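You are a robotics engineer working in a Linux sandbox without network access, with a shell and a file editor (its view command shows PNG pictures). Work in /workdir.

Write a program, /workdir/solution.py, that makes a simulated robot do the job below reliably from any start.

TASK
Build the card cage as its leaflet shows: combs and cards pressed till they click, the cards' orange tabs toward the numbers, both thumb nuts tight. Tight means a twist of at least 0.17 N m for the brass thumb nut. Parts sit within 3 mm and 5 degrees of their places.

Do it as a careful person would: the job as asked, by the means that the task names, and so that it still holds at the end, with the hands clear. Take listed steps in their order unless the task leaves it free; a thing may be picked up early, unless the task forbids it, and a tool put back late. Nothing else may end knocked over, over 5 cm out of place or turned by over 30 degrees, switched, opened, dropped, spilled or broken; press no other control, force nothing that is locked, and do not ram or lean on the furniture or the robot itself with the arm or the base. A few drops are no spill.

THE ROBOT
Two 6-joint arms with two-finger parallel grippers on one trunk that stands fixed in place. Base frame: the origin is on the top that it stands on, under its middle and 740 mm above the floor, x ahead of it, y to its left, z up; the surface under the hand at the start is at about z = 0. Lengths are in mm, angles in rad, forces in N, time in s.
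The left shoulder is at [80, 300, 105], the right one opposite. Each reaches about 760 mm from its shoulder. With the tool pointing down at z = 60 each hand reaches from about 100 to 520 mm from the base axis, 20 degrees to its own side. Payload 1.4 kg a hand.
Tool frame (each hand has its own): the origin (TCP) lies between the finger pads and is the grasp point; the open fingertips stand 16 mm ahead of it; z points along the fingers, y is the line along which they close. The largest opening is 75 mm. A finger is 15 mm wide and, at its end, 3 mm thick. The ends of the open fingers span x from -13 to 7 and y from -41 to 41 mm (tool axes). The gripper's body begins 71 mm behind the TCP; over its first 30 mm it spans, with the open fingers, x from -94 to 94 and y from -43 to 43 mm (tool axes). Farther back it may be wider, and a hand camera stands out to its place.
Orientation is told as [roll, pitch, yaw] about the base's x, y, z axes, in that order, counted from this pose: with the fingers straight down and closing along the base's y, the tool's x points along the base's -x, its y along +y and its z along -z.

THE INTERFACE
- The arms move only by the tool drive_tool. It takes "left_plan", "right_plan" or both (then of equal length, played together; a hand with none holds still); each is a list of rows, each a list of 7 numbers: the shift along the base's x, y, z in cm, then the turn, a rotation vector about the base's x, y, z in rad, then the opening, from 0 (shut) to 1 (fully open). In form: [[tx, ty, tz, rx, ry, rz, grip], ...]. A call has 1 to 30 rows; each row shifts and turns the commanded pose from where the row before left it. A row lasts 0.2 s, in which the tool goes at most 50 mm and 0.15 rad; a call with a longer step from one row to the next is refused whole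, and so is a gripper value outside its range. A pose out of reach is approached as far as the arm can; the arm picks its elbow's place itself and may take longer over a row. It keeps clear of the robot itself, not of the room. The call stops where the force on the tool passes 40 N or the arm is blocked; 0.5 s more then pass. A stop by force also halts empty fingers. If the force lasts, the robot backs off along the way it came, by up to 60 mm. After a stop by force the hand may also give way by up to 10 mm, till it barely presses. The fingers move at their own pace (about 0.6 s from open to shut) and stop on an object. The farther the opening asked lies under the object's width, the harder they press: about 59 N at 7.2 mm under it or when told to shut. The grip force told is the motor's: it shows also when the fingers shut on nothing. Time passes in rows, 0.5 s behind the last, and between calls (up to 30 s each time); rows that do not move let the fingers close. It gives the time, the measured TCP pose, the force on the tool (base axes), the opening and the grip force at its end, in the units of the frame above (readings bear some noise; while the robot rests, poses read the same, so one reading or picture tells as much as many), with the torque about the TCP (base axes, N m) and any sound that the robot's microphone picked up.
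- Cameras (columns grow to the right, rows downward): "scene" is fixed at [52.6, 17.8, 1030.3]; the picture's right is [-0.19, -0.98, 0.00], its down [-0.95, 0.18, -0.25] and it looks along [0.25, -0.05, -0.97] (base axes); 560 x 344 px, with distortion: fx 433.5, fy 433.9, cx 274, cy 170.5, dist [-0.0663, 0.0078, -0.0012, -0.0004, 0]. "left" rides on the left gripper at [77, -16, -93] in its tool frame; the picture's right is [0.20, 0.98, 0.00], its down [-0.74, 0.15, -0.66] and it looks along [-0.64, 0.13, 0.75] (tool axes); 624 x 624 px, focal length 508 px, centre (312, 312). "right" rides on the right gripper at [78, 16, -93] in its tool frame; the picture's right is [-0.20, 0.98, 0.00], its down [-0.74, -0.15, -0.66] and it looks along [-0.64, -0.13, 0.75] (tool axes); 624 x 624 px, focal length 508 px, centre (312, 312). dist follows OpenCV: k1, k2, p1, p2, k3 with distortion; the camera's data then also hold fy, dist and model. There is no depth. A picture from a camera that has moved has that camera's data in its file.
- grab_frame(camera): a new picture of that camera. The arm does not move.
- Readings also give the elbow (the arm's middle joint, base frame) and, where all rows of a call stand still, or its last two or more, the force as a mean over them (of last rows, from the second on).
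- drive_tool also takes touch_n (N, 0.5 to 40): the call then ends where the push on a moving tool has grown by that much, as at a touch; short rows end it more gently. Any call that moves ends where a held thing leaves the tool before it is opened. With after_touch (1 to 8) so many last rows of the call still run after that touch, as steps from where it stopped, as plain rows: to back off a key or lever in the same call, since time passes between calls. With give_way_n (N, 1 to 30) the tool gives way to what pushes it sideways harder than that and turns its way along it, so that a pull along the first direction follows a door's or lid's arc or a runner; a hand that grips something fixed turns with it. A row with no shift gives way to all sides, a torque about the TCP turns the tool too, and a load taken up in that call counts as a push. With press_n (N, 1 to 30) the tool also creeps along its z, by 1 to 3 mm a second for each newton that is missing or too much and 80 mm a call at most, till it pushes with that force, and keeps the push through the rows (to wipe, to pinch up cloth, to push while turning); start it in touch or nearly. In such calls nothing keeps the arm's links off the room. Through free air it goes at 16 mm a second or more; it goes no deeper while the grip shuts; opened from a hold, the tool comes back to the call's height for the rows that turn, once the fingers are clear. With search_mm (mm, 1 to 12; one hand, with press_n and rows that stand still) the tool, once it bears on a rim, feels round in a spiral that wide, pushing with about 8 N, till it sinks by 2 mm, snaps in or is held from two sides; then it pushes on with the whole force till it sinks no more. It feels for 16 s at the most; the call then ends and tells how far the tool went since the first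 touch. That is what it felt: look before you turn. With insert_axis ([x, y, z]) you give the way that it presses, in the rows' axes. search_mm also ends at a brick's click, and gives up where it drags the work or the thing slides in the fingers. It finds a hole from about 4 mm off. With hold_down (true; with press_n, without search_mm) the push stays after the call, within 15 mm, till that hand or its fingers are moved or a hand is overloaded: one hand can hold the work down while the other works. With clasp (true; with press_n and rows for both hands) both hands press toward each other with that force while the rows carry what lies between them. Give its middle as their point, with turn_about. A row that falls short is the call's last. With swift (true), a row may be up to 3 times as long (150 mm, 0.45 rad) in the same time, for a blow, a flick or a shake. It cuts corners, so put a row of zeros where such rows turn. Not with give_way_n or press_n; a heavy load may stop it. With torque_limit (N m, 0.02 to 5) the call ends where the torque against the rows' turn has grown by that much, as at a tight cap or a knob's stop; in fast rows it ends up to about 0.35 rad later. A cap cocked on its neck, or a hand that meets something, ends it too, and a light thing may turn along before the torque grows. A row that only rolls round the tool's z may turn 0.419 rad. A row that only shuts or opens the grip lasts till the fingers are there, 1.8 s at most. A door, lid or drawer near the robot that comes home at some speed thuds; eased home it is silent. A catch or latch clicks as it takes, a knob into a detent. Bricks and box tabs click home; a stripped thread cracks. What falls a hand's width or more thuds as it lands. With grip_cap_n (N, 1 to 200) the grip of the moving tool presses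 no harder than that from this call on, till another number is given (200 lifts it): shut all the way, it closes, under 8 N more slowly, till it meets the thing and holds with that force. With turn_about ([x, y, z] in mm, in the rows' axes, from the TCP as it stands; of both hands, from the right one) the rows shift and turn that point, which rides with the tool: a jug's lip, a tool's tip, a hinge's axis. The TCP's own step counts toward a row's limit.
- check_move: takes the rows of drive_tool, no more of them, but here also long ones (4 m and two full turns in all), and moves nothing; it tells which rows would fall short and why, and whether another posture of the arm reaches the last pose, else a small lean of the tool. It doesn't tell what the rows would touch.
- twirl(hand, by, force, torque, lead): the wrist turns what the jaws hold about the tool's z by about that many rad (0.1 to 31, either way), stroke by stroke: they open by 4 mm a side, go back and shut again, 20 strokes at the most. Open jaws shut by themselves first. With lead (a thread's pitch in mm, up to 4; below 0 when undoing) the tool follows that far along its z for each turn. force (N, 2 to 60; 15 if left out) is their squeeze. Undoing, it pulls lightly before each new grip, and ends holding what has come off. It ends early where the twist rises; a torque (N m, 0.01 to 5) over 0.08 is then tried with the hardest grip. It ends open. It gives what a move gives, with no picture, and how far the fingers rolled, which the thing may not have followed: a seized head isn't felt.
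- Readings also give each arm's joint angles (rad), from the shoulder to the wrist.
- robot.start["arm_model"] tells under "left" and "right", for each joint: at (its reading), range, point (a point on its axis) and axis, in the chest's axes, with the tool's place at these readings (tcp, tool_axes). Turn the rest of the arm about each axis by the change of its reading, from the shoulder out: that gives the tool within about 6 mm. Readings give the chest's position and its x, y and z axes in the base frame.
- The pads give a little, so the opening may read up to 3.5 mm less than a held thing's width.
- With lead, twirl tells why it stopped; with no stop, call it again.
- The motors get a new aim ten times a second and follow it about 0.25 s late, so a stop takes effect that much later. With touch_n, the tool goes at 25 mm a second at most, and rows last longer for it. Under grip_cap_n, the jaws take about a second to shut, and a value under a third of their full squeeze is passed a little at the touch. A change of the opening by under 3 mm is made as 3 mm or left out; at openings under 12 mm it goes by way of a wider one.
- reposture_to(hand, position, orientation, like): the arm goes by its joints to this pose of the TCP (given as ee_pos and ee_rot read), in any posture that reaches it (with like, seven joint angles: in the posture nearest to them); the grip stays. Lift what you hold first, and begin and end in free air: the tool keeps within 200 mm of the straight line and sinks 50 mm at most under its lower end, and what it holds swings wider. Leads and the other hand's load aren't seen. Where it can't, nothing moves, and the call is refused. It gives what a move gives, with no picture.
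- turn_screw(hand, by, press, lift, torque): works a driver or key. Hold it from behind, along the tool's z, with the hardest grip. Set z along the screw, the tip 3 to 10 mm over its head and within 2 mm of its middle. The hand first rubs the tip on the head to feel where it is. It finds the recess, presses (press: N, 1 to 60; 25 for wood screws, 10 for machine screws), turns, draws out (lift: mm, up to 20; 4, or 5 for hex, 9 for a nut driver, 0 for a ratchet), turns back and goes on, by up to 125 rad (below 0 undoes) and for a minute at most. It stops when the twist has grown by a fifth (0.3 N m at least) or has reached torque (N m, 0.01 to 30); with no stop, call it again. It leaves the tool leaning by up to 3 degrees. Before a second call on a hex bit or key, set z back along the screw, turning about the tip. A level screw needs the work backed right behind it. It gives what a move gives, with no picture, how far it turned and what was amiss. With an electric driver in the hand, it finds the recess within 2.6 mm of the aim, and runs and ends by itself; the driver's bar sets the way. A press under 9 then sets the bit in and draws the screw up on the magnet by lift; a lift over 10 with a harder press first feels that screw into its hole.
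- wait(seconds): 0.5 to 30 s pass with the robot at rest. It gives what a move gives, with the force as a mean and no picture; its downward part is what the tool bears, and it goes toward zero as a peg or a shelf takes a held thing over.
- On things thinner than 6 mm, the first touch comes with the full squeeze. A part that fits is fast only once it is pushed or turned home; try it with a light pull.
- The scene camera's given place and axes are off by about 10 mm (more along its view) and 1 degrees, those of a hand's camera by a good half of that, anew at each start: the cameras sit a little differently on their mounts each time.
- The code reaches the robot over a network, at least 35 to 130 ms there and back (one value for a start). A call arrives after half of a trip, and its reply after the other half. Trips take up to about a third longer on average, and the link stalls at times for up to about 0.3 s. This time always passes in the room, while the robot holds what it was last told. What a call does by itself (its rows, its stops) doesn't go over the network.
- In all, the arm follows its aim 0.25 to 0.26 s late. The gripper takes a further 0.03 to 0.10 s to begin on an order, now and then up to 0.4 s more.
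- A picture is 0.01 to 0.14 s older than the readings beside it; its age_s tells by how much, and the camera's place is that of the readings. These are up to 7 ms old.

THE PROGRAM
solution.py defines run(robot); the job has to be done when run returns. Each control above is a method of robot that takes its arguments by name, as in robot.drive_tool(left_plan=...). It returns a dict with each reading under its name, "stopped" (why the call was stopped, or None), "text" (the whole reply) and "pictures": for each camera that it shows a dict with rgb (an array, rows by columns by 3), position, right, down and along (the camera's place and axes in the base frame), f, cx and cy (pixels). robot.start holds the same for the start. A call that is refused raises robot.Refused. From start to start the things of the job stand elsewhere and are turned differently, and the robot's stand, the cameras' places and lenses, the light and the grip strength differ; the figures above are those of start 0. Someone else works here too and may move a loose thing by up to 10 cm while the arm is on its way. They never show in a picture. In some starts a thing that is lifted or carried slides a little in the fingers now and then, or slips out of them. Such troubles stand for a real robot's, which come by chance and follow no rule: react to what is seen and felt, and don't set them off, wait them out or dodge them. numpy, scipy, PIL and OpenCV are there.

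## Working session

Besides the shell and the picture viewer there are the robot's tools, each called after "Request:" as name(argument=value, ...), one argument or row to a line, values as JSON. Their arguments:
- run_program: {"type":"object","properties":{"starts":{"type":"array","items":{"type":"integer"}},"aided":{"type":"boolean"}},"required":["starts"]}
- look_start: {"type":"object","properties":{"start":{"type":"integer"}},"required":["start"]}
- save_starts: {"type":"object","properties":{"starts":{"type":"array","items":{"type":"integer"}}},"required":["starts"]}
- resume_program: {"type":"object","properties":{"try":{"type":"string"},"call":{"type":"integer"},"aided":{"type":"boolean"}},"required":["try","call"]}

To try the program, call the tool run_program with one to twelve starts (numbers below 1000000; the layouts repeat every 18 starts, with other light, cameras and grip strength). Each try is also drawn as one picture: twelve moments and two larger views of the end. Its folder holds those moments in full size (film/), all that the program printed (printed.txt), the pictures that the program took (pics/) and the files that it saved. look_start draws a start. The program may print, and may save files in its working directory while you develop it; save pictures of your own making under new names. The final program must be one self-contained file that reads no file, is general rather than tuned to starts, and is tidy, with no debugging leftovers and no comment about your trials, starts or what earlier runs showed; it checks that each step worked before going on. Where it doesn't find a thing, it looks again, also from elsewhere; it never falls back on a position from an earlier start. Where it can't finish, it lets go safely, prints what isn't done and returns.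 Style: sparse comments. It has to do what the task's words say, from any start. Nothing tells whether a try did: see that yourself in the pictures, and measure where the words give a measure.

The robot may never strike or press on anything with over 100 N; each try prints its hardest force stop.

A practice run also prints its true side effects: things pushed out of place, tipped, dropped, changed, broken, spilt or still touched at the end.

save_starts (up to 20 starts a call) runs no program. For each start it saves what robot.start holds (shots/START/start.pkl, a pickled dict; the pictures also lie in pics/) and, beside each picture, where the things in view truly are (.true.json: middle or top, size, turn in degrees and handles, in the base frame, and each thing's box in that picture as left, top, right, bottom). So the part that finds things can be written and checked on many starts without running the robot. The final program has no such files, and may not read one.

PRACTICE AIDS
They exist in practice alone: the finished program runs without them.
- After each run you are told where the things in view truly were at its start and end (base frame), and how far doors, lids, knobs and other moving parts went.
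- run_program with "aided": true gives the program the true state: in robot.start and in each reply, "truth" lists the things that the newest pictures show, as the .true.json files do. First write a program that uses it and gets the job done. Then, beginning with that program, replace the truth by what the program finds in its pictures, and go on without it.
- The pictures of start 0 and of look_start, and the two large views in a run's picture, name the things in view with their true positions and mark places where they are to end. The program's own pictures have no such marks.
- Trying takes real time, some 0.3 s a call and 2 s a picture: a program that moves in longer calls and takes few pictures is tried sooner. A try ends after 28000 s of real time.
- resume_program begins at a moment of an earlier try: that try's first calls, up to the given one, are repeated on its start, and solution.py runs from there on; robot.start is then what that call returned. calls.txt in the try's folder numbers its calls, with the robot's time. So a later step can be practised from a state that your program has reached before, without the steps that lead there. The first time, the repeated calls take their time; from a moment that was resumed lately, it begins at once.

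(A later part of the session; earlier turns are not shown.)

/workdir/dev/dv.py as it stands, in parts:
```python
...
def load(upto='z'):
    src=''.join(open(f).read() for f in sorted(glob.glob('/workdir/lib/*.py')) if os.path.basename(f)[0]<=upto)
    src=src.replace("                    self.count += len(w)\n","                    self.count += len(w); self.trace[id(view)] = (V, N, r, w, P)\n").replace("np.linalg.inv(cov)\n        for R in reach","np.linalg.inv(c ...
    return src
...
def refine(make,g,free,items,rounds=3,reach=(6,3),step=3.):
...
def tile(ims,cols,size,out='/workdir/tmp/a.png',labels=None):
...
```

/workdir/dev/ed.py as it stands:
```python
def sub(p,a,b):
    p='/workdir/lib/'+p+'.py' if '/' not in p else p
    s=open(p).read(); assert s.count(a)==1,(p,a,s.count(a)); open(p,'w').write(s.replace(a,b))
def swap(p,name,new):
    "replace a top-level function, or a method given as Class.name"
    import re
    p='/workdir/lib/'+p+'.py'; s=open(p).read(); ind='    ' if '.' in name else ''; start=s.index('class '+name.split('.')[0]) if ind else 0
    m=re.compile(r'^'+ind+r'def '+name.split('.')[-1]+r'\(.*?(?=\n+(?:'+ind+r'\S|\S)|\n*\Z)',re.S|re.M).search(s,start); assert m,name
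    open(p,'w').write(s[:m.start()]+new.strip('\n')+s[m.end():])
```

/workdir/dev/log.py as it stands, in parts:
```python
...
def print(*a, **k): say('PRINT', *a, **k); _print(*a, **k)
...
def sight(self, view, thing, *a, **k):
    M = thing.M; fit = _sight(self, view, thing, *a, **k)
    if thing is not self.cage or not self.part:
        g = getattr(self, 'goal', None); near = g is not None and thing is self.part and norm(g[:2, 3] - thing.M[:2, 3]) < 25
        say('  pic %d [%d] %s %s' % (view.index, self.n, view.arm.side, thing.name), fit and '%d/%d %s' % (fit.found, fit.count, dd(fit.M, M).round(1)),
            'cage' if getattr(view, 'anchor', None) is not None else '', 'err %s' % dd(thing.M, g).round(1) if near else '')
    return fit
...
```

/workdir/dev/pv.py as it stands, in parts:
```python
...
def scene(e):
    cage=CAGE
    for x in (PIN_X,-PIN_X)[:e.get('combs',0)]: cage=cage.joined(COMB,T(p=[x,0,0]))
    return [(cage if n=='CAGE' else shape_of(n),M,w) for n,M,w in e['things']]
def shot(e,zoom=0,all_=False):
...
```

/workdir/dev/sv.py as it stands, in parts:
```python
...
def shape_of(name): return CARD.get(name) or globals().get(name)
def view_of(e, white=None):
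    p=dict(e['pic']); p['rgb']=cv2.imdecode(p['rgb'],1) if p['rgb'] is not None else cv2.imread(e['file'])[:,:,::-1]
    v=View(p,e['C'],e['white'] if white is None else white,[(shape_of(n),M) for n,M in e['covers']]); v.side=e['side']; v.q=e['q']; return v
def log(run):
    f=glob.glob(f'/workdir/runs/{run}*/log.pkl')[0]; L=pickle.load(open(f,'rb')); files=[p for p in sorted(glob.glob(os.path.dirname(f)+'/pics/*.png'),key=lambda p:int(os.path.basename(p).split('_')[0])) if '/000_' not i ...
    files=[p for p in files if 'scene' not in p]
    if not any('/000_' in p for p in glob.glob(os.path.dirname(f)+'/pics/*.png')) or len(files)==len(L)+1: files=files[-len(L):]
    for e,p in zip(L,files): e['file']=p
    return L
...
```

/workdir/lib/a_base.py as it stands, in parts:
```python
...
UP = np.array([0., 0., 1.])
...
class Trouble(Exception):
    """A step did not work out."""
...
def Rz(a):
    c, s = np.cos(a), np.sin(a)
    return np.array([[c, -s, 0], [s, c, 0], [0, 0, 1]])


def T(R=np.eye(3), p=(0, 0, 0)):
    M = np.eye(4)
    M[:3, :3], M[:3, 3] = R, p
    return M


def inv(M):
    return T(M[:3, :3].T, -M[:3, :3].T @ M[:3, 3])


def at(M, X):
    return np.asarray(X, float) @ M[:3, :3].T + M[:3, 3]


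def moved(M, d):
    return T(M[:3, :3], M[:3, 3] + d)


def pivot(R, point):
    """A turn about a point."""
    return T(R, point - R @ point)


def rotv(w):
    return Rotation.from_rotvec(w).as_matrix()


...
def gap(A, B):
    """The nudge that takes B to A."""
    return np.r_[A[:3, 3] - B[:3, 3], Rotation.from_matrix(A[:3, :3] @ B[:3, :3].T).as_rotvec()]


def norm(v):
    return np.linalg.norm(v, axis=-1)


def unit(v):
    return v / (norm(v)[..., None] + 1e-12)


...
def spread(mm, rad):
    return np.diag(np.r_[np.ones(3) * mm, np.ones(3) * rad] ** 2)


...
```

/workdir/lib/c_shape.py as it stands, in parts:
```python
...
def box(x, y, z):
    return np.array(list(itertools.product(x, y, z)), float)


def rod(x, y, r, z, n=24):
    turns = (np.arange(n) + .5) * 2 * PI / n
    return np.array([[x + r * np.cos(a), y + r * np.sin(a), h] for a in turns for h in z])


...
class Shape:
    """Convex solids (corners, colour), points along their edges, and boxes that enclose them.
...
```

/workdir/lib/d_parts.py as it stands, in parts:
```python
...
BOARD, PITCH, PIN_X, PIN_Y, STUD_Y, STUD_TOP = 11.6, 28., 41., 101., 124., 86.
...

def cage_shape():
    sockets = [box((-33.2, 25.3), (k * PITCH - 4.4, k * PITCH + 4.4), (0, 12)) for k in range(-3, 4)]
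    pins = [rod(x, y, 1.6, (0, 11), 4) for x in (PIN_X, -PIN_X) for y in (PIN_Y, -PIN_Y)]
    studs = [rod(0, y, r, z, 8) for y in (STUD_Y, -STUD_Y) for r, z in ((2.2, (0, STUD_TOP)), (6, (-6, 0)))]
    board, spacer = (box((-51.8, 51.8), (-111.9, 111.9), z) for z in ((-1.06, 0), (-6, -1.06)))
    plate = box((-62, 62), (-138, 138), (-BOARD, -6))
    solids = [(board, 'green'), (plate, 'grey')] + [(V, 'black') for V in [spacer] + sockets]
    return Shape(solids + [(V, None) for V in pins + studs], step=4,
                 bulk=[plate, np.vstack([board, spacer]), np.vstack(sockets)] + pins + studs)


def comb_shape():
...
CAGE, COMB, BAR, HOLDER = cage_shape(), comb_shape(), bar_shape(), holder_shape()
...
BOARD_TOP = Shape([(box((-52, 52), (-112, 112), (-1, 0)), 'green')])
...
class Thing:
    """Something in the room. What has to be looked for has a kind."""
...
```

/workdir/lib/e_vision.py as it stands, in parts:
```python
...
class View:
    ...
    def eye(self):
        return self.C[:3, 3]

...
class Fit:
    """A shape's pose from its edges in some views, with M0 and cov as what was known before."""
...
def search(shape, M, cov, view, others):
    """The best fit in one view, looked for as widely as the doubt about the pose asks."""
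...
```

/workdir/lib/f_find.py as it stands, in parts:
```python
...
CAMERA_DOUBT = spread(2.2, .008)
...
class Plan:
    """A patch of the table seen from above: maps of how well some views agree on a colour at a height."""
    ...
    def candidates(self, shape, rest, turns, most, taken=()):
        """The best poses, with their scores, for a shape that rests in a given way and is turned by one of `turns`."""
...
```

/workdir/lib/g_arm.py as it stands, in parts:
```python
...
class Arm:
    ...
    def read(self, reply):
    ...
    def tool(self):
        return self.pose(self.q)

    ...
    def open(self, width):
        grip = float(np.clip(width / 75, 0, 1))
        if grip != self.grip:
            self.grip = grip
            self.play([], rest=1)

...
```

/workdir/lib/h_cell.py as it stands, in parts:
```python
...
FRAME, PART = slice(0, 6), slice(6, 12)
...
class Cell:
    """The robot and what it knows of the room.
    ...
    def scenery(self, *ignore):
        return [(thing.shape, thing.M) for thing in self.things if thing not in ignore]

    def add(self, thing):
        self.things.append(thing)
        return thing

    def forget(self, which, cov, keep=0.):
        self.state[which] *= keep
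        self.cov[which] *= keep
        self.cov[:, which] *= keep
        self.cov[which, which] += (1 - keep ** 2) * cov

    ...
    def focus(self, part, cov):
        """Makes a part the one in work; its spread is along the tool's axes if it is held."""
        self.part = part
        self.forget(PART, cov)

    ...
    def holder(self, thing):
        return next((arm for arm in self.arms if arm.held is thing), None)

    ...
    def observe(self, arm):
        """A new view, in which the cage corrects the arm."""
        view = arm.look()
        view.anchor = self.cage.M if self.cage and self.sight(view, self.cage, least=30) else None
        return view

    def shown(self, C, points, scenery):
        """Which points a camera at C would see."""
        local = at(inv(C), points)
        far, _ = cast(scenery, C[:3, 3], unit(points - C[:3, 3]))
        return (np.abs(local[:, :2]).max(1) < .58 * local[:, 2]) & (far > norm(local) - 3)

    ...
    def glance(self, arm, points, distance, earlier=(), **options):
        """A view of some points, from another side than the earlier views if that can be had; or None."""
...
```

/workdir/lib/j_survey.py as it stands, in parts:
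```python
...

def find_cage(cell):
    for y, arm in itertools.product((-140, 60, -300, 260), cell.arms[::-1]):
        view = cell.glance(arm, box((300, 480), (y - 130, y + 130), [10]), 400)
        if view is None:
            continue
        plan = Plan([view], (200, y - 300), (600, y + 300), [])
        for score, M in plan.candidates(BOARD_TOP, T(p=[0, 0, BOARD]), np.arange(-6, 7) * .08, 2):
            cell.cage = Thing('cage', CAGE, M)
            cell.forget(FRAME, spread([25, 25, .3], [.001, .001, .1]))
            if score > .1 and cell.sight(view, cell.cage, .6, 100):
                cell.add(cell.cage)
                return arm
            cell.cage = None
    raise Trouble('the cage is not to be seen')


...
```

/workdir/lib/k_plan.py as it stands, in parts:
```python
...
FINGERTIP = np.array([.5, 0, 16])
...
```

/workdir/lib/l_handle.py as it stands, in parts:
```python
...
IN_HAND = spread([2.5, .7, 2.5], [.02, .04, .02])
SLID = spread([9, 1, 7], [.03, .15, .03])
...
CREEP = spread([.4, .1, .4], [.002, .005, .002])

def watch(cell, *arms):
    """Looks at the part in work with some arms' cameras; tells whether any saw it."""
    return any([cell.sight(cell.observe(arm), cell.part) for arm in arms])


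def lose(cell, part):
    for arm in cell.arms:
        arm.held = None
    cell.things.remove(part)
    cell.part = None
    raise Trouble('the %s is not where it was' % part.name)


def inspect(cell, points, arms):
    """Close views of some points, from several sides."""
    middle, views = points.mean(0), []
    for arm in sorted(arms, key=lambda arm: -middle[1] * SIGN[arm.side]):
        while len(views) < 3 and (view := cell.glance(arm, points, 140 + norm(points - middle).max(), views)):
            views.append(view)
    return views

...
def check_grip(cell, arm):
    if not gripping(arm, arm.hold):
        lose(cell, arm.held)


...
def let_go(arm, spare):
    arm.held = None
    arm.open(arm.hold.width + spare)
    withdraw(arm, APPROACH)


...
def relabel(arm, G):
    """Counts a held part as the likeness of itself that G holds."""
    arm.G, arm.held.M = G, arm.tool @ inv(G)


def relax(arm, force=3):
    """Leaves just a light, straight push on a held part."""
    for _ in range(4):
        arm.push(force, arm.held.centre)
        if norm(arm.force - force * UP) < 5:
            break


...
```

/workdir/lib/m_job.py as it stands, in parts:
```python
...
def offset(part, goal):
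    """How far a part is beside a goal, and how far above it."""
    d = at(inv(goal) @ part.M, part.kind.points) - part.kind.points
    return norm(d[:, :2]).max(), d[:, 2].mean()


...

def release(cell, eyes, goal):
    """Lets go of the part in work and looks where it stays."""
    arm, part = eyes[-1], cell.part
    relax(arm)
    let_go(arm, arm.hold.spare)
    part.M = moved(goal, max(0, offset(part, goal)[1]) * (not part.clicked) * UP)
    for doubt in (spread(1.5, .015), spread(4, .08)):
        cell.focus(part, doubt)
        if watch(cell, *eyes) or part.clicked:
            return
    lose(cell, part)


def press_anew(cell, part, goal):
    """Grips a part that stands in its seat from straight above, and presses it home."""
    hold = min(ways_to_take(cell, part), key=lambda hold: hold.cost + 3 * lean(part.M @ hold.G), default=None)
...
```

```bash
cd /workdir && cat > dev/sl.py <<'EOF'
"slide events from truth: jumps of the true centre in the tool frame of the holder"
exec(open('/workdir/dev/sv.py').read())
W={'red card':'power','black card':'processor','green card':'memory','blue card':'video','yellow card':'sound','white card':'port','nut':'brass'}
for run in sys.argv[1:]:
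    L=pickle.load(open(f'/workdir/runs/{run}/log.pkl','rb')); prev=None; n=0
    for i,e in enumerate(L):
        if not e['held'] or not e['truth'] or 'things' not in e: 
            continue
        own=[(shape_of(n_),M) for n_,M,w in e['things'] if w]
        if not own: continue
        s,M=own[0]; c=at(M,s.middle)
        ts=[t for t in e['truth'] if W.get(e['held'],e['held']) in t['name']]
        if not ts: continue
        t=min(ts,key=lambda t:norm(c-t['centre']))
        err=t['centre']-c; tool=e['covers'][2][1]
        G=at(inv(tool),c); tl=np.degrees(np.arccos(np.clip(M[2,2],-1,1)))
        if prev and prev[0]==(e['held'],e['side']) and i-prev[1]<6:
            d=err-prev[2]; dg=G-prev[3]; dr=np.degrees(norm(gap(inv(tool)@M,prev[4])[3:]))
            if (norm(d)>7 or norm(dg)>3.5 or dr>4) and norm(d)<70: print(run,i,e['held'],'err jump',d.round(),'est slide',dg.round(1),'rot %.0f'%dr,'tilt true',t['tilt'],'est %.0f'%tl)
        prev=((e['held'],e['side']),i,err,G,inv(tool)@M)
EOF
python3 dev/sl.py 029_start0 029_start1 033_start11 033_start2 033_start3 033_start8 041_start50 041_start52 041_start53; dev/lg 041_start52 | grep -B14 -A14 "PRINT trying" | cut -c1-130; dev/lg 041_start53 | grep -B32 -A3 "PRINT trying" | cut -c1-130;  dev/lg 041_start53 | grep -B3 -A3 "40 N\|44 N" | cut -c1-200
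```

```text
029_start0 162 yellow card err jump [-0. -0. -0.] est slide [-6.2  0.   0.7] rot 27 tilt true 2 est 2
029_start0 222 bar err jump [ 0. -4. -2.] est slide [-3.8  0.9 -1.4] rot 3 tilt true 2 est 3
029_start0 223 bar err jump [-12.  15.  -8.] est slide [ 0.1 -0.   0.3] rot 0 tilt true 82 est 83
029_start0 232 bar err jump [10. -0.  8.] est slide [ 9.4  0.4 -5. ] rot 1 tilt true 1 est 1
029_start0 245 nut err jump [-10.  -7.   4.] est slide [-2.9  1.2  4.3] rot 1 tilt true 8 est 1
029_start0 260 nut err jump [-4.  3.  5.] est slide [-2.9  1.4  6.3] rot 18 tilt true 180 est 10
029_start0 262 nut err jump [ 3. -8. -4.] est slide [ 4.4  0.8 -7. ] rot 3 tilt true 170 est 2
029_start0 282 nut err jump [ 1.  1. -2.] est slide [-0.2 -1.1 -1.7] rot 47 tilt true 166 est 12
029_start0 284 nut err jump [-2.  5.  4.] est slide [-2.4  0.6  5.7] rot 10 tilt true 177 est 9
033_start11 64 comb err jump [ 0.  4. -1.] est slide [11.9  0.  -5.5] rot 180 tilt true 90 est 90
033_start2 71 red card err jump [-9. -1. -1.] est slide [-0.4  0.  -0. ] rot 1 tilt true 0 est 0
033_start2 97 green card err jump [ 8.  1. -3.] est slide [-0.1 -0.2 -1.4] rot 1 tilt true 1 est 1
033_start2 136 yellow card err jump [ 8. -1. -1.] est slide [0.3 0.1 0.7] rot 1 tilt true 0 est 1
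033_start2 161 yellow card err jump [  3.  -2. -14.] est slide [  0.5   1.  -13.2] rot 5 tilt true 6 est 6
033_start2 187 pillar err jump [-8. -4.  4.] est slide [ 0.9 -0.2 -2.1] rot 1 tilt true 1 est 0
033_start2 219 bar err jump [-1. 15. -4.] est slide [ 6.1  1.4 -6.5] rot 5 tilt true 5 est 5
033_start2 230 bar err jump [10.  2.  6.] est slide [11.3 -0.6  2.9] rot 1 tilt true 2 est 2
033_start2 241 nut err jump [-9.  1. -2.] est slide [ 1.2  0.3 -1.8] rot 2 tilt true 0 est 2
033_start2 262 nut err jump [-7. -3.  3.] est slide [-1.3 -0.5  1.7] rot 3 tilt true 4 est 3
033_start8 69 comb err jump [-0.  0.  0.] est slide [-0.9 -0.1 -2.6] rot 10 tilt true 0 est 0
033_start8 80 comb err jump [-3. -2. -6.] est slide [0.1 0.  0.4] rot 0 tilt true 150 est 150
033_start8 137 green card err jump [-1.  1. -3.] est slide [ 3.3 -0.   1.3] rot 9 tilt true 1 est 2
033_start8 224 pillar err jump [ 0.  1. -0.] est slide [ 0.4 -0.1  1.5] rot 14 tilt true 0 est 1
033_start8 241 bar err jump [ 3. 11. -6.] est slide [ 9.2  2.6 -9. ] rot 5 tilt true 4 est 5
041_start50 75 comb err jump [-0.  1.  0.] est slide [ 1.3  0.1 -1.9] rot 9 tilt true 0 est 0
041_start50 195 pillar err jump [  0.  -0. -28.] est slide [ 0.4  0.  -0.1] rot 0 tilt true 0 est 0
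041_start52 257 nut err jump [-0.  0. -0.] est slide [-0.1 -0.1  0.3] rot 150 tilt true 14 est 14
  pic 222 [726] left nut 45/54 [ 0.3  0.3 -2.3 -0.   0.1  0. ]  err [ 0.1  0.1 -1.6 -0.   0.   0. ]
   [729] left drive_tool ['touch 20 [ 1.4 -1.5  2.5]
  stroke True True [  0.78   1.55  -1.51  -0.18  -0.58 -18.57] [-100.0, -12.0]
   [733] left drive_tool ['touch 20 [-0.4  0.9  0.4]
  stroke True True [  0.51   2.2    0.08  -0.    -0.85 -19.51] [-102.0, -12.0]
< tighten widths [34.8, 75.1] [413.1  71.5  94.6]
      truth brass thumb nut [418.0, 64.0, 95.0] -102.0 0
CHECKPOINT 12 call 736 time 1109.1
real time 1155 cpu 144
> take [736] t=1109 real=1155 nut [ 554. -260.    5.] r 1.8 G[-5 -5 20] z[ 0.3  0.3 -0.9] sp24
  pic 223 [740] right nut None  
> lose [740] t=1118 real=1161 nut [ 554. -260.    5.]
< lose TROUBLE the nut is not where it was
< take TROUBLE the nut is not where it was
PRINT trying again: the nut is not where it was
> seek [740] t=1118 real=1161 nut [ 554. -260.    5.]
  pic 224 [745] right cage None  
  pic 225 [747] right cage None  
    refine NUT [ 526. -344.    5.] tilt 176 share 0.77
    refine NUT [ 521. -341.    8.] tilt 91 share 0.69
    refine NUT [ 526. -344.    1.] tilt 2 share 0.95
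  HUNT nut views 224 225 patch 465.0 -349.0 642.0 -172.0 -> 0.95 [ 526. -344.    1.] tilt 2 truth {(526.0, -350.0, 7.0): 0} cpu 1
  pic 226 [749] right cage None  
  pic 227 [751] right cage None  
  pic 228 [753] right cage None  
    refine NUT [ 526. -345.    2.] tilt 1 share 0.93
    refine NUT [ 526. -345.    5.] tilt 179 share 0.75
  HUNT nut views 224 228 patch 468.0 -403.0 585.0 -285.0 -> 0.93 [ 526. -345.    2.] tilt 1 truth {(526.0, -350.0, 7.0): 0} cpu 3
> drag [753] t=1143 real=1183 nut [ 526. -345.    2.]
< enter widths [0.7, 74.9] [ 428.7 -118.8   53.2]
      truth sound card [418.0, -117.0, 53.0] -90.0 1
  pic 152 [480] left yellow card 29/37 [ 0.1  0.   0.   0.  -0.1 -0. ] cage err [ 1.9  0.7  8.4  0.1 -0.4 -0.2]
  pic 153 [485] left yellow card 30/42 [ 0.1 -0.   0.  -0.  -0.  -0. ] cage err [0.4 0.2 8.6 0.3 0.2 0. ]
> enter [485] t=648 real=660  
   [486] left drive_tool ["touch 5 [-0.5  0.5  0.6]
  pic 154 [487] left yellow card 28/39 [ 0.1 -0.   0.1  0.  -0.  -0. ] cage err [ 0.9  0.3  6.1  0.  -0.2 -0.1]
< enter widths [0.7, 74.9] [ 427.4 -119.3   55.2]
      truth sound card [416.0, -117.0, 55.0] -90.0 1
> press [487] t=650 real=663 left
    push 10 F [-0.7 -0.1 12.7] T [0.07 0.31 0.02] [-0.5  0.8  3.   0.3  0.1 -0.3]
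    push 16 F [-2.5  2.  16.2] T [0.08 0.28 0.12] [-1.5  0.8  1.6  0.4  0.2 -0.6]
    push 3 F [ 2.2 -2.7  5. ] T [0.   0.08 0.01] [-5.5 -0.1  4.7  0.   1.  -0.6]
  pic 155 [494] left yellow card 22/31 [ 0.3 -0.1  0.4  0.7  0.1  0. ] cage err [ 0.3 -0.1  5.1  0.7  0.1  0. ]
< insert widths [13.5, 74.9] [ 427.  -120.1   54.1]
      truth sound card [418.0, -117.0, 52.0] -90.0 7
> press_anew [494] t=660 real=674 yellow card [ 427. -120.   54.] 
  pic 156 [498] right yellow card 70/105 [-3.4  0.3 -1.  -0.3  0.6 -0.1] cage err [-3.1  0.2  4.2  0.4  0.7 -0.1]
  pic 157 [504] right yellow card 75/134 [0.2 0.  0.1 0.3 2.3 0.3] cage err [-3.   0.2  4.2  0.7  2.9  0.1]
      truth sound card [418.0, -117.0, 52.0] -90.0 7
> press [509] t=679 real=686 right
    push 10 F [ 0.4  0.4 12.7] T [-0.02 -0.35 -0.04] [-2.7 -0.9  2.2  0.6  3.1  0.1]
    push 16 F [-3.1 -0.9 11.3] T [-0.01 -0.32 -0.02] [-2.6 -0.9  2.   0.5  3.3  0. ]
    push 22 F [-0.2 -0.8 24.5] T [ 0.01 -0.11  0.01] [-5.6 -1.7 -1.1  0.2  3.6  0.1]
    push 26 F [ 1.8  0.5 27.1] T [ 0.05 -0.02  0.01] [-5.2 -2.6 -1.4 -0.   3.6 -0. ]
    push 30 F [-0.6 -0.3 26.1] T [ 0.01 -0.1   0.04] [-5.1 -3.  -2.6 -0.   3.7 -0. ]
    push 34 F [ 1.9  0.5 31.9] T [ 0.01 -0.04  0.03] [-6.2 -2.7 -5.7 -0.2  4.   0.1]
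    push 37 F [-1.5 -0.2 37.2] T [ 0.05 -0.17 -0.01] [-5.7 -3.5 -6.5 -0.3  4.1  0. ]
   [517] right drive_tool ['stopped in row 4 (right hand): the force on the tool passed its limit at 44 N (the readings are from a
    push 40 F [-1.5  0.5 13.1] T [ 0.01 -0.42  0.  ] [-2.9 -0.9  1.6  0.5  3.   0. ]
    push 3 F [-1.9 -0.6  0.7] T [-0.02 -0.07  0.01] [-2.8  0.4  3.1  0.5  2.8  0.2]
  pic 158 [522] right yellow card 67/105 [-1.4  0.1 -1.5  0.6  0.4  0.1] cage err [-1.4  0.1  1.7  0.6  0.4  0.1]
PRINT trying again: the yellow card is not home
> take [522] t=698 real=705 yellow card [ 425. -120.   51.] r 0.5 G[-7  0 62] z[ 0.3  0.  -0.9] sp14
  pic 159 [524] right yellow card 79/121 [4.8 0.2 1.2 0.4 1.9 0.9] cage err [3.4 0.3 2.8 1.1 2.2 1. ]
  pic 160 [530] right yellow card 70/115 [-0.3  0.  -0.  -0.   0.3 -0.1] cage err [3.1 0.3 2.8 1.1 2.6 0.9]
    push 30 F [-0.6 -0.3 26.1] T [ 0.01 -0.1   0.04] [-5.1 -3.  -2.6 -0.   3.7 -0. ]
    push 34 F [ 1.9  0.5 31.9] T [ 0.01 -0.04  0.03] [-6.2 -2.7 -5.7 -0.2  4.   0.1]
    push 37 F [-1.5 -0.2 37.2] T [ 0.05 -0.17 -0.01] [-5.7 -3.5 -6.5 -0.3  4.1  0. ]
   [517] right drive_tool ['stopped in row 4 (right hand): the force on the tool passed its limit at 44 N (the readings are from after the stop); the commanded 
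    push 40 F [-1.5  0.5 13.1] T [ 0.01 -0.42  0.  ] [-2.9 -0.9  1.6  0.5  3.   0. ]
    push 3 F [-1.9 -0.6  0.7] T [-0.02 -0.07  0.01] [-2.8  0.4  3.1  0.5  2.8  0.2]
  pic 158 [522] right yellow card 67/105 [-1.4  0.1 -1.5  0.6  0.4  0.1] cage err [-1.4  0.1  1.7  0.6  0.4  0.1]
```

```bash
cd /workdir && cat > tmp/e.py <<'EOF'
exec(open('/workdir/dev/ed.py').read())
swap('d_parts', 'cage_shape', '''
def cage_shape():
    sockets = [box((-33.2, 25.3), (k * PITCH - 4.4, k * PITCH + 4.4), (0, 12)) for k in range(-3, 4)]
    pins = [rod(x, y, 1.6, (0, 11), 4) for x in (PIN_X, -PIN_X) for y in (PIN_Y, -PIN_Y)]
    studs, feet = ([rod(0, y, r, z, 8) for y in (STUD_Y, -STUD_Y)] for r, z in ((2.2, (0, STUD_TOP)), (6, (-6, 0))))
    board, spacer = (box((-51.8, 51.8), (-111.9, 111.9), z) for z in ((-1.06, 0), (-6, -1.06)))
    plate = box((-62, 62), (-138, 138), (-BOARD, -6))
    solids = [(board, 'green')] + [(V, 'grey') for V in [plate] + studs] + [(V, 'black') for V in [spacer] + sockets]
    return Shape(solids + [(V, None) for V in pins + feet], step=4,
                 bulk=[plate, np.vstack([board, spacer]), np.vstack(sockets)] + pins + studs + feet)
''')
swap('j_survey', 'find_cage', '''
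def spot_cage(view, near):
    """The share of the cage's outline that a view shows at the likeliest place, and that place."""
    plan = Plan([view], near[:2] - (200, 300), near[:2] + (200, 300), [])
    fits = [search(CAGE, M @ T(p=[0, k * PITCH, 0]), spread(25, .06), view, [])
            for score, M in plan.candidates(BOARD_TOP, T(p=[0, 0, BOARD]), np.arange(-6, 7) * .08, 2)
            for k in (0, 2, -2) if score > .1]
    fit = max(fits, key=lambda fit: 3 * fit.found - 2 * max(fit.count, 150), default=None)
    if not fit or fit.found < 100:
        return 0, None
    ray = fit.M[:3, 3] - view.eye
    return fit.share, T(Rz(gap(fit.M, T())[5]), view.eye + ray * (BOARD - view.eye[2]) / ray[2])


def find_cage(cell):
    """Finds the cage in a view that holds all of it, as its slots are easily miscounted."""
    outskirts = box((-60, 0, 60), (-140, 0, 140), [0])
    for y, arm in itertools.product((-140, 60, -300, 260), cell.arms[::-1]):
        M, views = T(p=[390, y, BOARD]), []
        while len(views) < 3 and (view := cell.glance(arm, at(M, outskirts), 400, views)):
            views.append(view)
            share, M = spot_cage(view, M[:3, 3])
            if share < .55:
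                break
            if share > .9 - .05 * len(views) and cell.shown(view.C, at(M, outskirts * .85), view.covers).mean() > .85:
                cell.cage = Thing('cage', CAGE, M)
                cell.forget(FRAME, spread([25, 25, .3], [.001, .001, .1]))
                if cell.sight(view, cell.cage, share - .05, 100):
                    cell.add(cell.cage)
                    return arm
                cell.cage = None
    raise Trouble('the cage is not to be seen')
''')
swap('l_handle', 'watch', '''
def watch(cell, *arms):
    """Looks at the part in work with some arms' cameras; tells whether any saw it."""
    return any([cell.sight(cell.observe(arm), cell.part) for arm in arms])


def slid_to(shape, M, tool, views, others):
    """Where a held shape shows clearly better than at M, having slid or swung between the pads; or None."""
    def tried(start):
        return refine(shape, start, axes @ spread([4, .7, 4], [.02, .1, .02]) @ axes.T, views, others)

    axes, closing = np.kron(np.eye(2), tool[:3, :3]), tool[:3, 1]
    share, _ = tried(M)
    if share > .8:
        return None
    starts = [moved(M, by * unit(closing * closing[2] - UP)) for by in (12, 24, 36)]
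    starts += [pivot(rotv(by * closing), at(tool, FINGERTIP / 2)) @ M for by in (.25, -.25, .5, -.5)]
    best, M = max(map(tried, starts), key=first)
    return M if best > max(share + .15, .6) else None
''')
EOF
python3 tmp/e.py; cat > dev/c1.py <<'EOF'
"spot_cage on first views"
exec(open('/workdir/dev/sv.py').read())
for run in [os.path.basename(os.path.dirname(f)) for f in sorted(glob.glob('/workdir/runs/0[234]*/log.pkl'))]:
    try: L=log(run)
    except Exception: continue
    if len(L)<13 or 'things' not in L[6] or any(n=='CAGE' for n,_,_ in L[0].get('things',[('CAGE',0,0)])): continue
    cage=[M for n,M,_ in L[-1]['things'] if n=='CAGE'][0]
    out=[]
    for i in (6,7,8):
        v=view_of(L[i]); t=time.time(); s,M=spot_cage(v,np.array([390,-140,0]))
        out.append('%.2f %s %.2f'%(s, M is not None and gap(M,cage)[[0,1]].round(), M is not None and Cell.shown(None,v.C,at(M,box((-60,0,60),(-140,0,140),[0])*.85),v.covers).mean()))
    print(run,' | '.join(out),'%.1fs'%(time.time()-t))
EOF
timeout 550 python3 dev/c1.py
```

```text
Traceback (most recent call last):
  File "/workdir/dev/c1.py", line 7, in <module>
    cage=[M for n,M,_ in L[-1]['things'] if n=='CAGE'][0]
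         ~~~~~~~~~~~~~~~~~~~~~~~~~~~~~~~~~~~~~~~~~~~~~^^^
IndexError: list index out of range
```

```bash
cd /workdir && cat > dev/sl2.py <<'EOF'
"slid_to on logged held pictures: false jumps and recall of synthetic slides"
exec(open('/workdir/dev/pv.py').read())
rng=np.random.default_rng(0); stats=collections.Counter()
for run in sys.argv[1:]:
    L=log(run); i=0; t0=time.time(); n=0
    while i<len(L):
        e=L[i]; grp=[i]
        if 'things' in e and not e['held'] and i+1<len(L) and L[i+1]['held'] and L[i+1]['n']==e['n']+1: grp=[i,i+1]
        i=grp[-1]+1; e=L[grp[-1]]
        if not e['held'] or 'things' not in e or not any(w for _,_,w in e['things']): continue
        S=scene(e); (s,M),=[(s,M) for s,M,w in S if w]; others=[(s_,M_) for s_,M_,w in S if not w]; tool=e['covers'][2][1]
        views=[view_of(L[k]) for k in grp]; n+=1
        N=slid_to(s,M,tool,views,others)
        if N is not None: print(run,grp,e['held'],'JUMP',(gap(N,M)*[1,1,1,57,57,57]).round())
        if rng.random()<.3:
            D=T(p=UP*rng.uniform(8,30)) if rng.random()<.5 or e['held']=='pillar' else pivot(rotv(tool[:3,1]*rng.uniform(.15,.6)*rng.choice([-1,1])),at(tool,FINGERTIP/2))
            N=slid_to(s,D@M,tool,views,others); ok='none' if N is None else 'ok' if norm(at(N,s.corners).mean(0)-at(M,s.corners).mean(0))<5 else 'wrong'
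            stats[e['held'].split()[-1],len(grp),ok]+=1
    print(run,n,'%.0fs'%(time.time()-t0))
for k in sorted(stats): print(k,stats[k])
EOF
timeout 550 python3 dev/sl2.py 041_start50 041_start52 041_start53 033_start2
```

```text
041_start50 67 78s
041_start52 [210, 211] nut JUMP [-1.  1.  0.  2.  2. -0.]
041_start52 73 89s
041_start53 95 144s
033_start2 86 91s
('bar', 1, 'none') 1
('bar', 2, 'none') 3
('bar', 2, 'ok') 1
('card', 1, 'none') 10
('card', 1, 'ok') 6
('card', 2, 'none') 16
('card', 2, 'ok') 9
('comb', 1, 'none') 1
('comb', 1, 'ok') 3
('comb', 2, 'none') 3
('comb', 2, 'ok') 5
('nut', 1, 'none') 3
('nut', 1, 'ok') 2
('nut', 2, 'none') 2
('nut', 2, 'ok') 2
('pillar', 1, 'ok') 2
('pillar', 2, 'none') 5
('pillar', 2, 'ok') 7
('pillar', 2, 'wrong') 5
```

```bash
cd /workdir && cat > tmp/e.py <<'EOF'
exec(open('/workdir/dev/ed.py').read())
swap('l_handle', 'slid_to', '''
def slid_to(shape, M, tool, views, others):
    """Where a held shape shows clearly better than at M, having slid or swung between the pads; or None."""
    def rated(M):
        fits = [Fit(shape, M, CAMERA_DOUBT, [view], others, (9, 5, 3)) for view in views]
        return sum(fit.found for fit in fits) / (sum(fit.count for fit in fits) + 5), M

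    share, closing, axes = rated(M)[0], tool[:3, 1], np.kron(np.eye(2), tool[:3, :3])
    if share > .75:
        return None
    starts = [moved(M, by * unit(closing * closing[2] - UP)) for by in (0, 10, 20, 30)]
    starts += [pivot(rotv(by * closing), at(tool, FINGERTIP / 2)) @ M for by in (.25, -.25, .5, -.5)]
    doubt = axes @ spread([4, .7, 4], [.02, .1, .02]) @ axes.T
    best, M = max((rated(refine(shape, start, doubt, views, others)[1]) for start in starts), key=first)
    return M if best > max(share + .15, .6) else None
''')
EOF
python3 tmp/e.py; sed -i "s/    cage=\[M for n,M,_ in L\[-1\]\['things'\] if n=='CAGE'\]\[0\]/    cage=([M for n,M,_ in L[-1]['things'] if n=='CAGE']+[T()])[0]/" dev/c1.py; sed -i "s/            stats\[/            if ok!='ok': print('   ',grp,e['held'],ok,(gap(D@M,M)*[1,1,1,57,57,57]).round(),N is not None and (gap(N,M)*[1,1,1,57,57,57]).round())\n            stats[/" dev/sl2.py
(timeout 550 python3 dev/c1.py > tmp/c1.txt 2>&1 &); timeout 550 python3 dev/sl2.py 041_start50 041_start52 041_start53 033_start2; cat tmp/c1.txt
```

```text
    [69, 70] comb none [0. 0. 9. 0. 0. 0.] False
    [194, 195] pillar wrong [ 0.  0. 30.  0.  0.  0.] [-0.  0. -9. -0.  0. -0.]
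    [198, 199] pillar wrong [ 0.  0. 28.  0.  0.  0.] [-0.  0. -9. -0.  1. -0.]
    [204, 205] pillar wrong [ 0.  0. 28.  0.  0.  0.] [-0.  0. -9. -0.  0. -0.]
    [206, 207] pillar wrong [ 0.  0. 18.  0.  0.  0.] [ -0.   0. -14.  -0.   0.   0.]
041_start50 67 90s
    [171, 172] pillar none [ 0.  0. 20.  0.  0.  0.] False
041_start52 73 80s
    [142] yellow card none [ 23.  -0.  10.  -0. -26.   0.] False
    [151] yellow card none [ 0.  0. 25.  0.  0.  0.] False
    [154] yellow card wrong [-15.   0.  -1.   0.  16.  -0.] [ 8.  0.  3.  1. -4. -0.]
    [221] bar none [0. 0. 8. 0. 0. 0.] False
    [228, 229] bar wrong [-0.  5. -4. 25. -0. -0.] [ 0.  1. -5.  0. -0. -0.]
041_start53 95 122s
033_start2 [263, 264] nut JUMP [-1. -2.  3. -0.  0.  0.]
033_start2 [265, 266] nut JUMP [-1. -1.  3.  0. -1. -0.]
033_start2 [267, 268] nut JUMP [-2. -2.  3. -1.  1.  0.]
033_start2 [269, 270] nut JUMP [-1. -1.  3. -0.  0.  0.]
033_start2 [271, 272] nut JUMP [-1. -1.  3.  1. -0. -0.]
033_start2 [275, 276] nut JUMP [-1. -1.  2.  0. -0. -0.]
033_start2 86 88s
('bar', 1, 'none') 1
('bar', 2, 'ok') 3
('bar', 2, 'wrong') 1
('card', 1, 'none') 2
('card', 1, 'ok') 13
('card', 1, 'wrong') 1
('card', 2, 'ok') 25
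('comb', 1, 'ok') 4
('comb', 2, 'none') 1
('comb', 2, 'ok') 7
('nut', 1, 'ok') 5
('nut', 2, 'ok') 4
('pillar', 1, 'ok') 2
('pillar', 2, 'none') 1
('pillar', 2, 'ok') 12
('pillar', 2, 'wrong') 4
Traceback (most recent call last):
  File "/workdir/dev/c1.py", line 10, in <module>
    v=view_of(L[i]); t=time.time(); s,M=spot_cage(v,np.array([390,-140,0]))
  File "<string>", line 8, in view_of
KeyError: 'covers'
```

```bash
cd /workdir && sed -i "s/    if len(L)<13 or/    if len(L)<13 or 'covers' not in L[6] or/" dev/c1.py; (timeout 550 python3 dev/c1.py > tmp/c1.txt 2>&1 &); cat > tmp/t.py <<'EOF'
exec(open('/workdir/dev/pv.py').read())
L=log('041_start50'); e=L[195]; S=scene(e); (s,M),=[(s,M) for s,M,w in S if w]; others=[(s_,M_) for s_,M_,w in S if not w]
ims=[]
for dz in (0,-10,-20,-28):
    N=moved(M,dz*UP); print(dz,[(f.found,f.count,gap(f.M,M)[:3].round()) for f in [Fit(s,N,CAMERA_DOUBT,[view_of(L[k])],others,(9,5,3)) for k in (194,195)]])
for k in (194,195):
    e=dict(L[k]); e['things']=[(n,moved(M_,-27.5*UP) if w else M_,w) for n,M_,w in e['things']]; ims.append(shot(e,400))
L=log('033_start2')
for k in (263,264,269,270,275,276): ims.append(shot(L[k],160))
tile(ims,4,400)
EOF
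python3 tmp/t.py; dev/lg 033_start2 | grep -A22 "pic 262 "
```

```text
0 [(np.int64(35), 43, array([-0.,  3., -3.])), (np.int64(20), 47, array([-0., -0.,  0.]))]
-10 [(np.int64(45), 52, array([ -0.,   3., -12.])), (np.int64(24), 57, array([ -1.,  -0., -11.]))]
-20 [(np.int64(48), 53, array([ -0.,   1., -20.])), (np.int64(30), 66, array([ -1.,  -0., -20.]))]
-28 [(np.int64(49), 60, array([ -0.,   0., -28.])), (np.int64(43), 72, array([ -1.,  -0., -27.]))]
50 60; 42 71; 0 24; 30 33; 1 24; 32 33; 1 28; 33 33;   pic 262 [918] right nut 31/33 [ 1.9  0.9 -1.2  0.3 -2.7 -0.1] cage err [ 2.  -0.8 26.7  0.2 -3.3 -0.1]
  pic 263 [921] left nut None cage err [ 0.3  0.1 13.2 -0.2  0.5 -0.1]
  pic 264 [922] right nut 32/33 [-0.  -0.  -0.1 -0.3 -0.2  0.1] cage err [-0.1  1.4 13.3 -0.5  0.3  0.1]
  pic 265 [925] left nut None cage err [ 0.  -0.2 13.   0.2 -0.2 -0. ]
  pic 266 [926] right nut 32/32 [-0.1 -0.1  0.1 -0.3 -0.2  0. ] cage err [-0.1 -0.7 13.1 -0.1 -0.4  0. ]
> enter [926] t=1286 real=1336  
   [927] right drive_tool ["touch 4 [-0.9 -0.9 -0.2]
  pic 267 [928] left nut None cage err [ 0.1 -0.7 10.6 -0.  -0.7  0.1]
  pic 268 [929] right nut 31/32 [ 0.   0.   0.1  0.  -0.   0. ] cage err [ 0.3 -0.7 10.8 -0.  -0.7  0. ]
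< enter widths [35.0, 23.2] [ 422.4 -191.2  105.5]
      truth brass thumb nut [416.0, -186.0, 108.0] -60.0 1
  pic 269 [932] left nut None cage err [ 0.4 -0.6 13.4 -0.2  0.1  0.1]
  pic 270 [933] right nut 31/32 [ 0.   0.  -0.   0.   0.1 -0. ] cage err [ 0.4 -0.6 13.5 -0.2  0.1  0. ]
> enter [933] t=1289 real=1343  
   [934] right drive_tool ["touch 4 [-1.4 -0.4 -0.3]
  pic 271 [935] left nut None cage err [-1.5 -0.9 11.2 -0.2  0.3  0.1]
  pic 272 [936] right nut 32/32 [-0.1 -0.   0.1  0.1  0.  -0. ] cage err [-1.5 -1.  11.3 -0.2  0.3  0. ]
< enter widths [35.0, 23.2] [ 420.7 -191.5  105.9]
      truth brass thumb nut [415.0, -186.0, 109.0] -60.0 0
  pic 273 [940] left nut None cage err [ 0.4 -0.2 13.2  0.2  0.2  0.3]
  pic 274 [941] right nut 31/32 [-0. -0.  0. -0.  0.  0.] cage err [ 0.8 -0.7 12.9  0.2  0.1  0.3]
> enter [941] t=1293 real=1351  
   [942] right drive_tool ["touch 7 [-0.6  1.2 -1.7]
```

View /workdir/tmp/a.png

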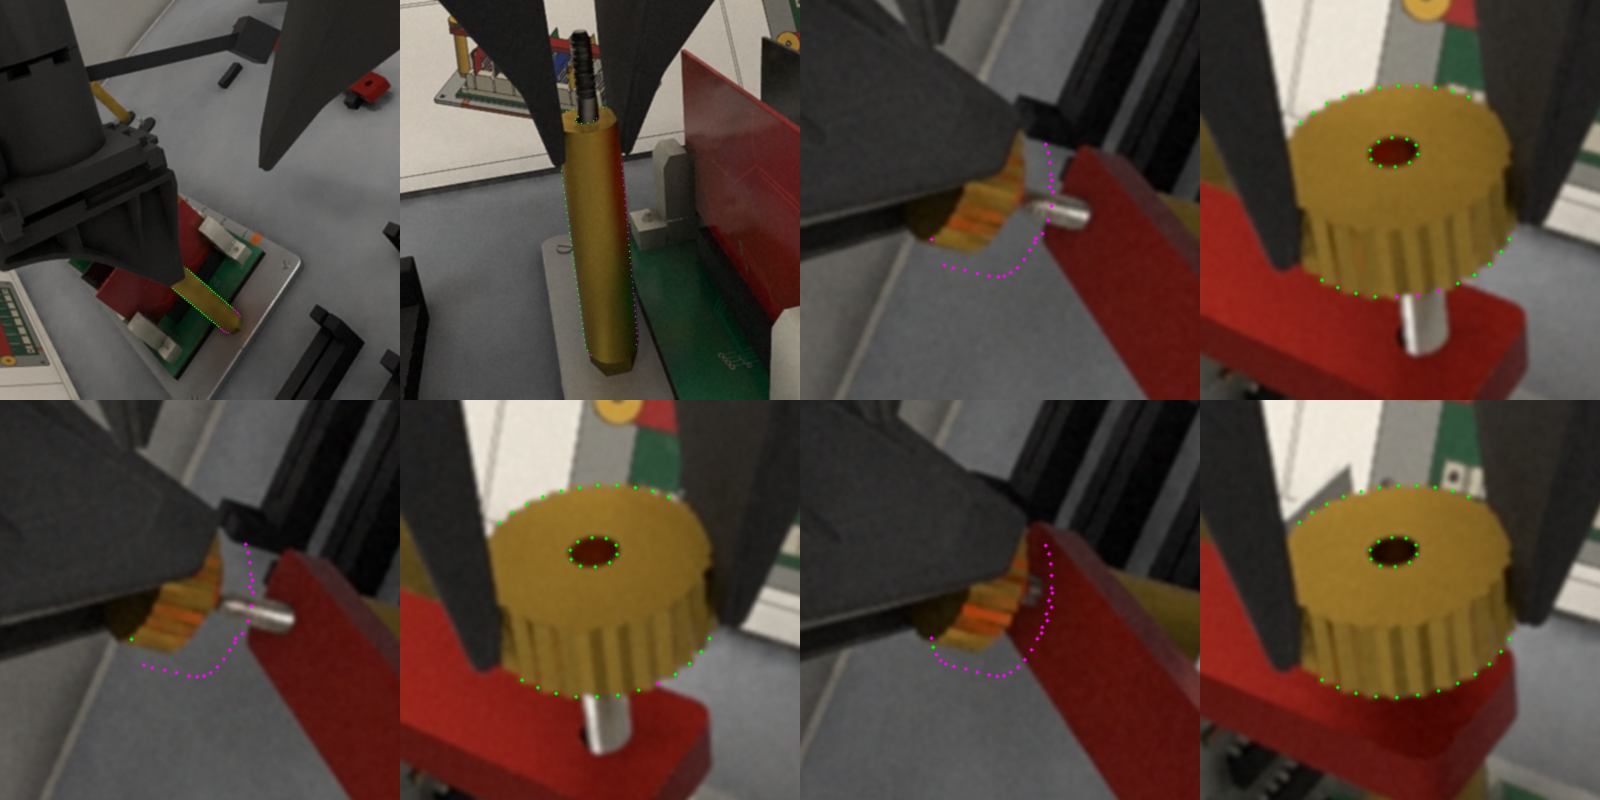

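```bash
cd /workdir && cat > tmp/e.py <<'EOF'
exec(open('/workdir/dev/ed.py').read())
swap('l_handle', 'slid_to', '''
def tally(shape, M, views, others):
    """How many points of a shape's outline some views show about M, and how many they miss."""
    fits = [Fit(shape, M, CAMERA_DOUBT, [view], others, (9, 5, 3)) for view in views]
    return sum(fit.found for fit in fits), sum(fit.count - fit.found for fit in fits)


def slid_to(shape, M, tool, views, others):
    """Where a held shape shows clearly better than at M, having slid or swung between the pads; or None."""
    found, missed = tally(shape, M, views, others)
    if found > 3 * missed + 10:
        return None
    closing, axes = tool[:3, 1], np.kron(np.eye(2), tool[:3, :3])
    starts = [moved(M, by * unit(closing * closing[2] - UP)) for by in (0, 10, 20, 30)]
    starts += [pivot(rotv(by * closing), at(tool, FINGERTIP / 2)) @ M for by in (.25, -.25, .5, -.5)]
    poses = [refine(shape, N, axes @ spread([4, .7, 4], [.02, .1, .02]) @ axes.T, views, others)[1] for N in starts]
    merit, M = max(((np.subtract(*tally(shape, N, views, others)), N) for N in poses), key=first)
    return M if merit > max(found - missed, 0) + max(12, .25 * (found + missed)) else None
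''')
swap('l_handle', 'locate', '''
def locate(cell, *eyes):
    """Finds anew how a held part sits between the fingers."""
    part, arm = cell.part, cell.holder(cell.part)
    check_grip(cell, arm)
    cell.cov[PART, PART] += CREEP
    views = [cell.observe(eye) for eye in eyes]
    if (M := slid_to(part.shape, part.M, arm.tool, views, cell.scenery(part))) is not None:
        relabel(arm, inv(M) @ arm.tool)
        cell.focus(part, IN_HAND)
    if any([cell.sight(view, part) for view in views]):
        return True
    cell.focus(part, SLID)
    return any([cell.sight(view, part) for view in views])
''')
swap('m_job', 'release', '''
def release(cell, eyes, goal):
    """Lets go of the part in work and looks where it stays."""
    arm, part = eyes[-1], cell.part
    relax(arm)
    let_go(arm, arm.hold.spare)
    views, others = [cell.observe(eye) for eye in eyes], cell.scenery(part)
    poses = [goal] + [moved(goal, max(0, offset(part, goal)[1]) * UP)] * (not part.clicked)
    part.M = max(poses, key=lambda M: np.subtract(*tally(part.shape, M, views, others)))
    for doubt in (spread(1.5, .015), spread(4, .08)):
        cell.focus(part, doubt)
        if any([cell.sight(view, part) for view in views]) or part.clicked:
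            return
    lose(cell, part)
''')
EOF
python3 tmp/e.py; timeout 570 python3 dev/sl2.py 041_start50 041_start52 041_start53 033_start8; cat tmp/c1.txt
```

```text
    [69, 70] comb none [0. 0. 9. 0. 0. 0.] False
    [136, 137] green card wrong [ 0.  0. 17.  0.  0.  0.] [ 3.  0.  6. -0. -1.  1.]
041_start50 [194, 195] pillar JUMP [ -1.  -0. -28.  -0.   0.  -0.]
    [194, 195] pillar wrong [ 0.  0. 30.  0.  0.  0.] [-0.  0. -9. -0.  0. -0.]
    [198, 199] pillar wrong [ 0.  0. 28.  0.  0.  0.] [-0.  0. -9. -0.  1. -0.]
041_start50 [200, 201] pillar JUMP [ -1.  -0. -22.  -0.   1.  -0.]
    [204, 205] pillar wrong [ 0.  0. 28.  0.  0.  0.] [-0.  0. -9. -0.  0. -0.]
    [206, 207] pillar wrong [ 0.  0. 18.  0.  0.  0.] [ -0.   0. -14.  -0.   0.   0.]
041_start50 67 106s
    [171, 172] pillar none [ 0.  0. 20.  0.  0.  0.] False
041_start52 73 91s
    [142] yellow card none [ 23.  -0.  10.  -0. -26.   0.] False
    [151] yellow card none [ 0.  0. 25.  0.  0.  0.] False
    [221] bar none [0. 0. 8. 0. 0. 0.] False
041_start53 95 124s
033_start8 [52] comb JUMP [-0. -0. -0.  0. -0.  0.]
033_start8 90 83s
('bar', 1, 'none') 1
('bar', 1, 'ok') 1
('bar', 2, 'ok') 5
('card', 1, 'none') 2
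('card', 1, 'ok') 15
('card', 2, 'ok') 27
('card', 2, 'wrong') 1
('comb', 1, 'ok') 5
('comb', 2, 'none') 1
('comb', 2, 'ok') 6
('nut', 1, 'ok') 5
('nut', 2, 'ok') 4
('pillar', 1, 'ok') 2
('pillar', 2, 'none') 1
('pillar', 2, 'ok') 8
('pillar', 2, 'wrong') 4
022_start19 0.99 [-0. -0.] 0.89 | 0.96 [-0. -0.] 1.00 | 0.95 [-0.  0.] 0.78 1.2s
022_start26 0.93 [-0. -0.] 1.00 | 0.87 [-0.  0.] 1.00 | 0.96 [-0.  0.] 1.00 1.3s
023_start19 0.99 [-0. -0.] 0.89 | 0.96 [-0. -0.] 1.00 | 0.94 [-0.  0.] 0.78 1.2s
023_start21 0.96 [-0.  0.] 0.89 | 0.89 [ 0. -0.] 0.89 | 0.89 [0. 0.] 0.78 1.2s
023_start26 0.93 [-0. -0.] 1.00 | 0.88 [-0.  0.] 1.00 | 0.97 [ 0. -0.] 1.00 1.3s
023_start29 0.88 [ 4. -0.] 0.89 | 0.94 [-0.  0.] 1.00 | 0.94 [ 3. -0.] 0.78 1.1s
024_start22 0.97 [ 2. -1.] 1.00 | 0.96 [-0. -0.] 1.00 | 0.97 [0. 0.] 0.78 1.5s
024_start23 0.96 [ 0. -0.] 1.00 | 0.98 [ 0. -0.] 0.78 | 0.94 [0. 0.] 0.78 1.4s
024_start27 0.96 [ 0. -1.] 0.89 | 0.82 [-0.  0.] 1.00 | 0.94 [-0. -0.] 0.78 1.4s
024_start28 0.97 [-1. -0.] 0.89 | 0.78 [ 0. -0.] 0.89 | 0.98 [ 0. -0.] 0.89 1.3s
024_start31 0.97 [-0. -0.] 1.00 | 0.97 [ 0. -0.] 1.00 | 0.96 [-0.  0.] 0.67 1.6s
024_start32 0.96 [-0. -0.] 0.89 | 0.90 [-0.  0.] 1.00 | 0.98 [-0. -0.] 0.67 1.4s
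024_start33 0.94 [-0. -0.] 0.78 | 0.92 [0. 0.] 1.00 | 0.99 [ 0. -0.] 0.89 1.3s
024_start35 0.99 [ 0. -0.] 0.89 | 0.96 [-0.  0.] 1.00 | 0.95 [0. 0.] 0.78 1.4s
025_start20 0.90 [-12.  16.] 1.00 | 0.97 [-5. 13.] 1.00 | 0.99 [-7. 11.] 1.00 1.4s
025_start28 0.85 [-7.  4.] 0.89 | 0.78 [-7.  5.] 1.00 | 0.79 [-6.  6.] 1.00 1.5s
025_start29 0.96 [0. 6.] 0.78 | 0.95 [4. 9.] 1.00 | 0.92 [6. 6.] 1.00 1.6s
025_start39 0.99 [11. -1.] 0.67 | 0.93 [-2.  1.] 0.89 | 0.96 [ 1. -3.] 0.89 1.8s
026_start0 0.95 [-13.   2.] 0.67 | 0.95 [-7.  4.] 1.00 | 0.97 [-1.  0.] 1.00 1.6s
026_start1 1.00 [-2.  0.] 0.78 | 0.99 [-1.  4.] 1.00 | 0.99 [-1.  3.] 1.00 1.5s
029_start0 0.96 [-14.   2.] 0.67 | 0.96 [-7.  5.] 1.00 | 0.96 [-2.  1.] 1.00 1.4s
029_start1 1.00 [-2. -1.] 0.78 | 0.99 [-0.  4.] 1.00 | 0.99 [-1.  3.] 1.00 1.5s
033_start11 0.97 [-3.  5.] 0.78 | 0.94 [4. 5.] 1.00 | 0.97 [5. 5.] 0.78 1.5s
033_start2 0.94 [-14.  17.] 1.00 | 0.95 [-8. 13.] 1.00 | 0.99 [-8. 11.] 0.89 1.6s
033_start3 0.74 [15. -5.] 0.44 | 0.94 [ 2. -5.] 0.89 | 0.92 [ 3. -7.] 0.89 1.7s
033_start8 0.99 [2. 5.] 1.00 | 0.98 [2. 2.] 1.00 | 0.97 [0. 1.] 1.00 1.5s
037_start0 0.94 [-11.   2.] 0.67 | 0.95 [-8.  2.] 1.00 | 0.96 [ 1. -2.] 1.00 1.6s
037_start1 1.00 [-2. -2.] 0.78 | 1.00 [-0.  1.] 1.00 | 0.98 [-1.  1.] 1.00 1.7s
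040_start4 0.93 [11. -5.] 1.00 | 0.98 [ 5. -2.] 1.00 | 0.99 [ 4. -1.] 1.00 1.5s
040_start6 0.97 [  6. -12.] 1.00 | 0.97 [ 7. -4.] 1.00 | 0.97 [ 7. -4.] 1.00 1.7s
041_start50 0.98 [-3.  2.] 0.44 | 0.99 [-1.  3.] 1.00 | 0.96 [-2.  1.] 1.00 1.8s
041_start51 0.99 [-5. 51.] 0.67 | 0.97 [-6. 49.] 0.89 | 0.98 [-6. 49.] 0.67 1.4s
041_start52 0.93 [3. 1.] 0.89 | 0.98 [ 4. -3.] 1.00 | 0.98 [ 4. -3.] 1.00 1.7s
041_start53 0.91 [-8.  4.] 0.89 | 0.97 [-5.  4.] 1.00 | 0.99 [-3.  3.] 1.00 1.4s
```

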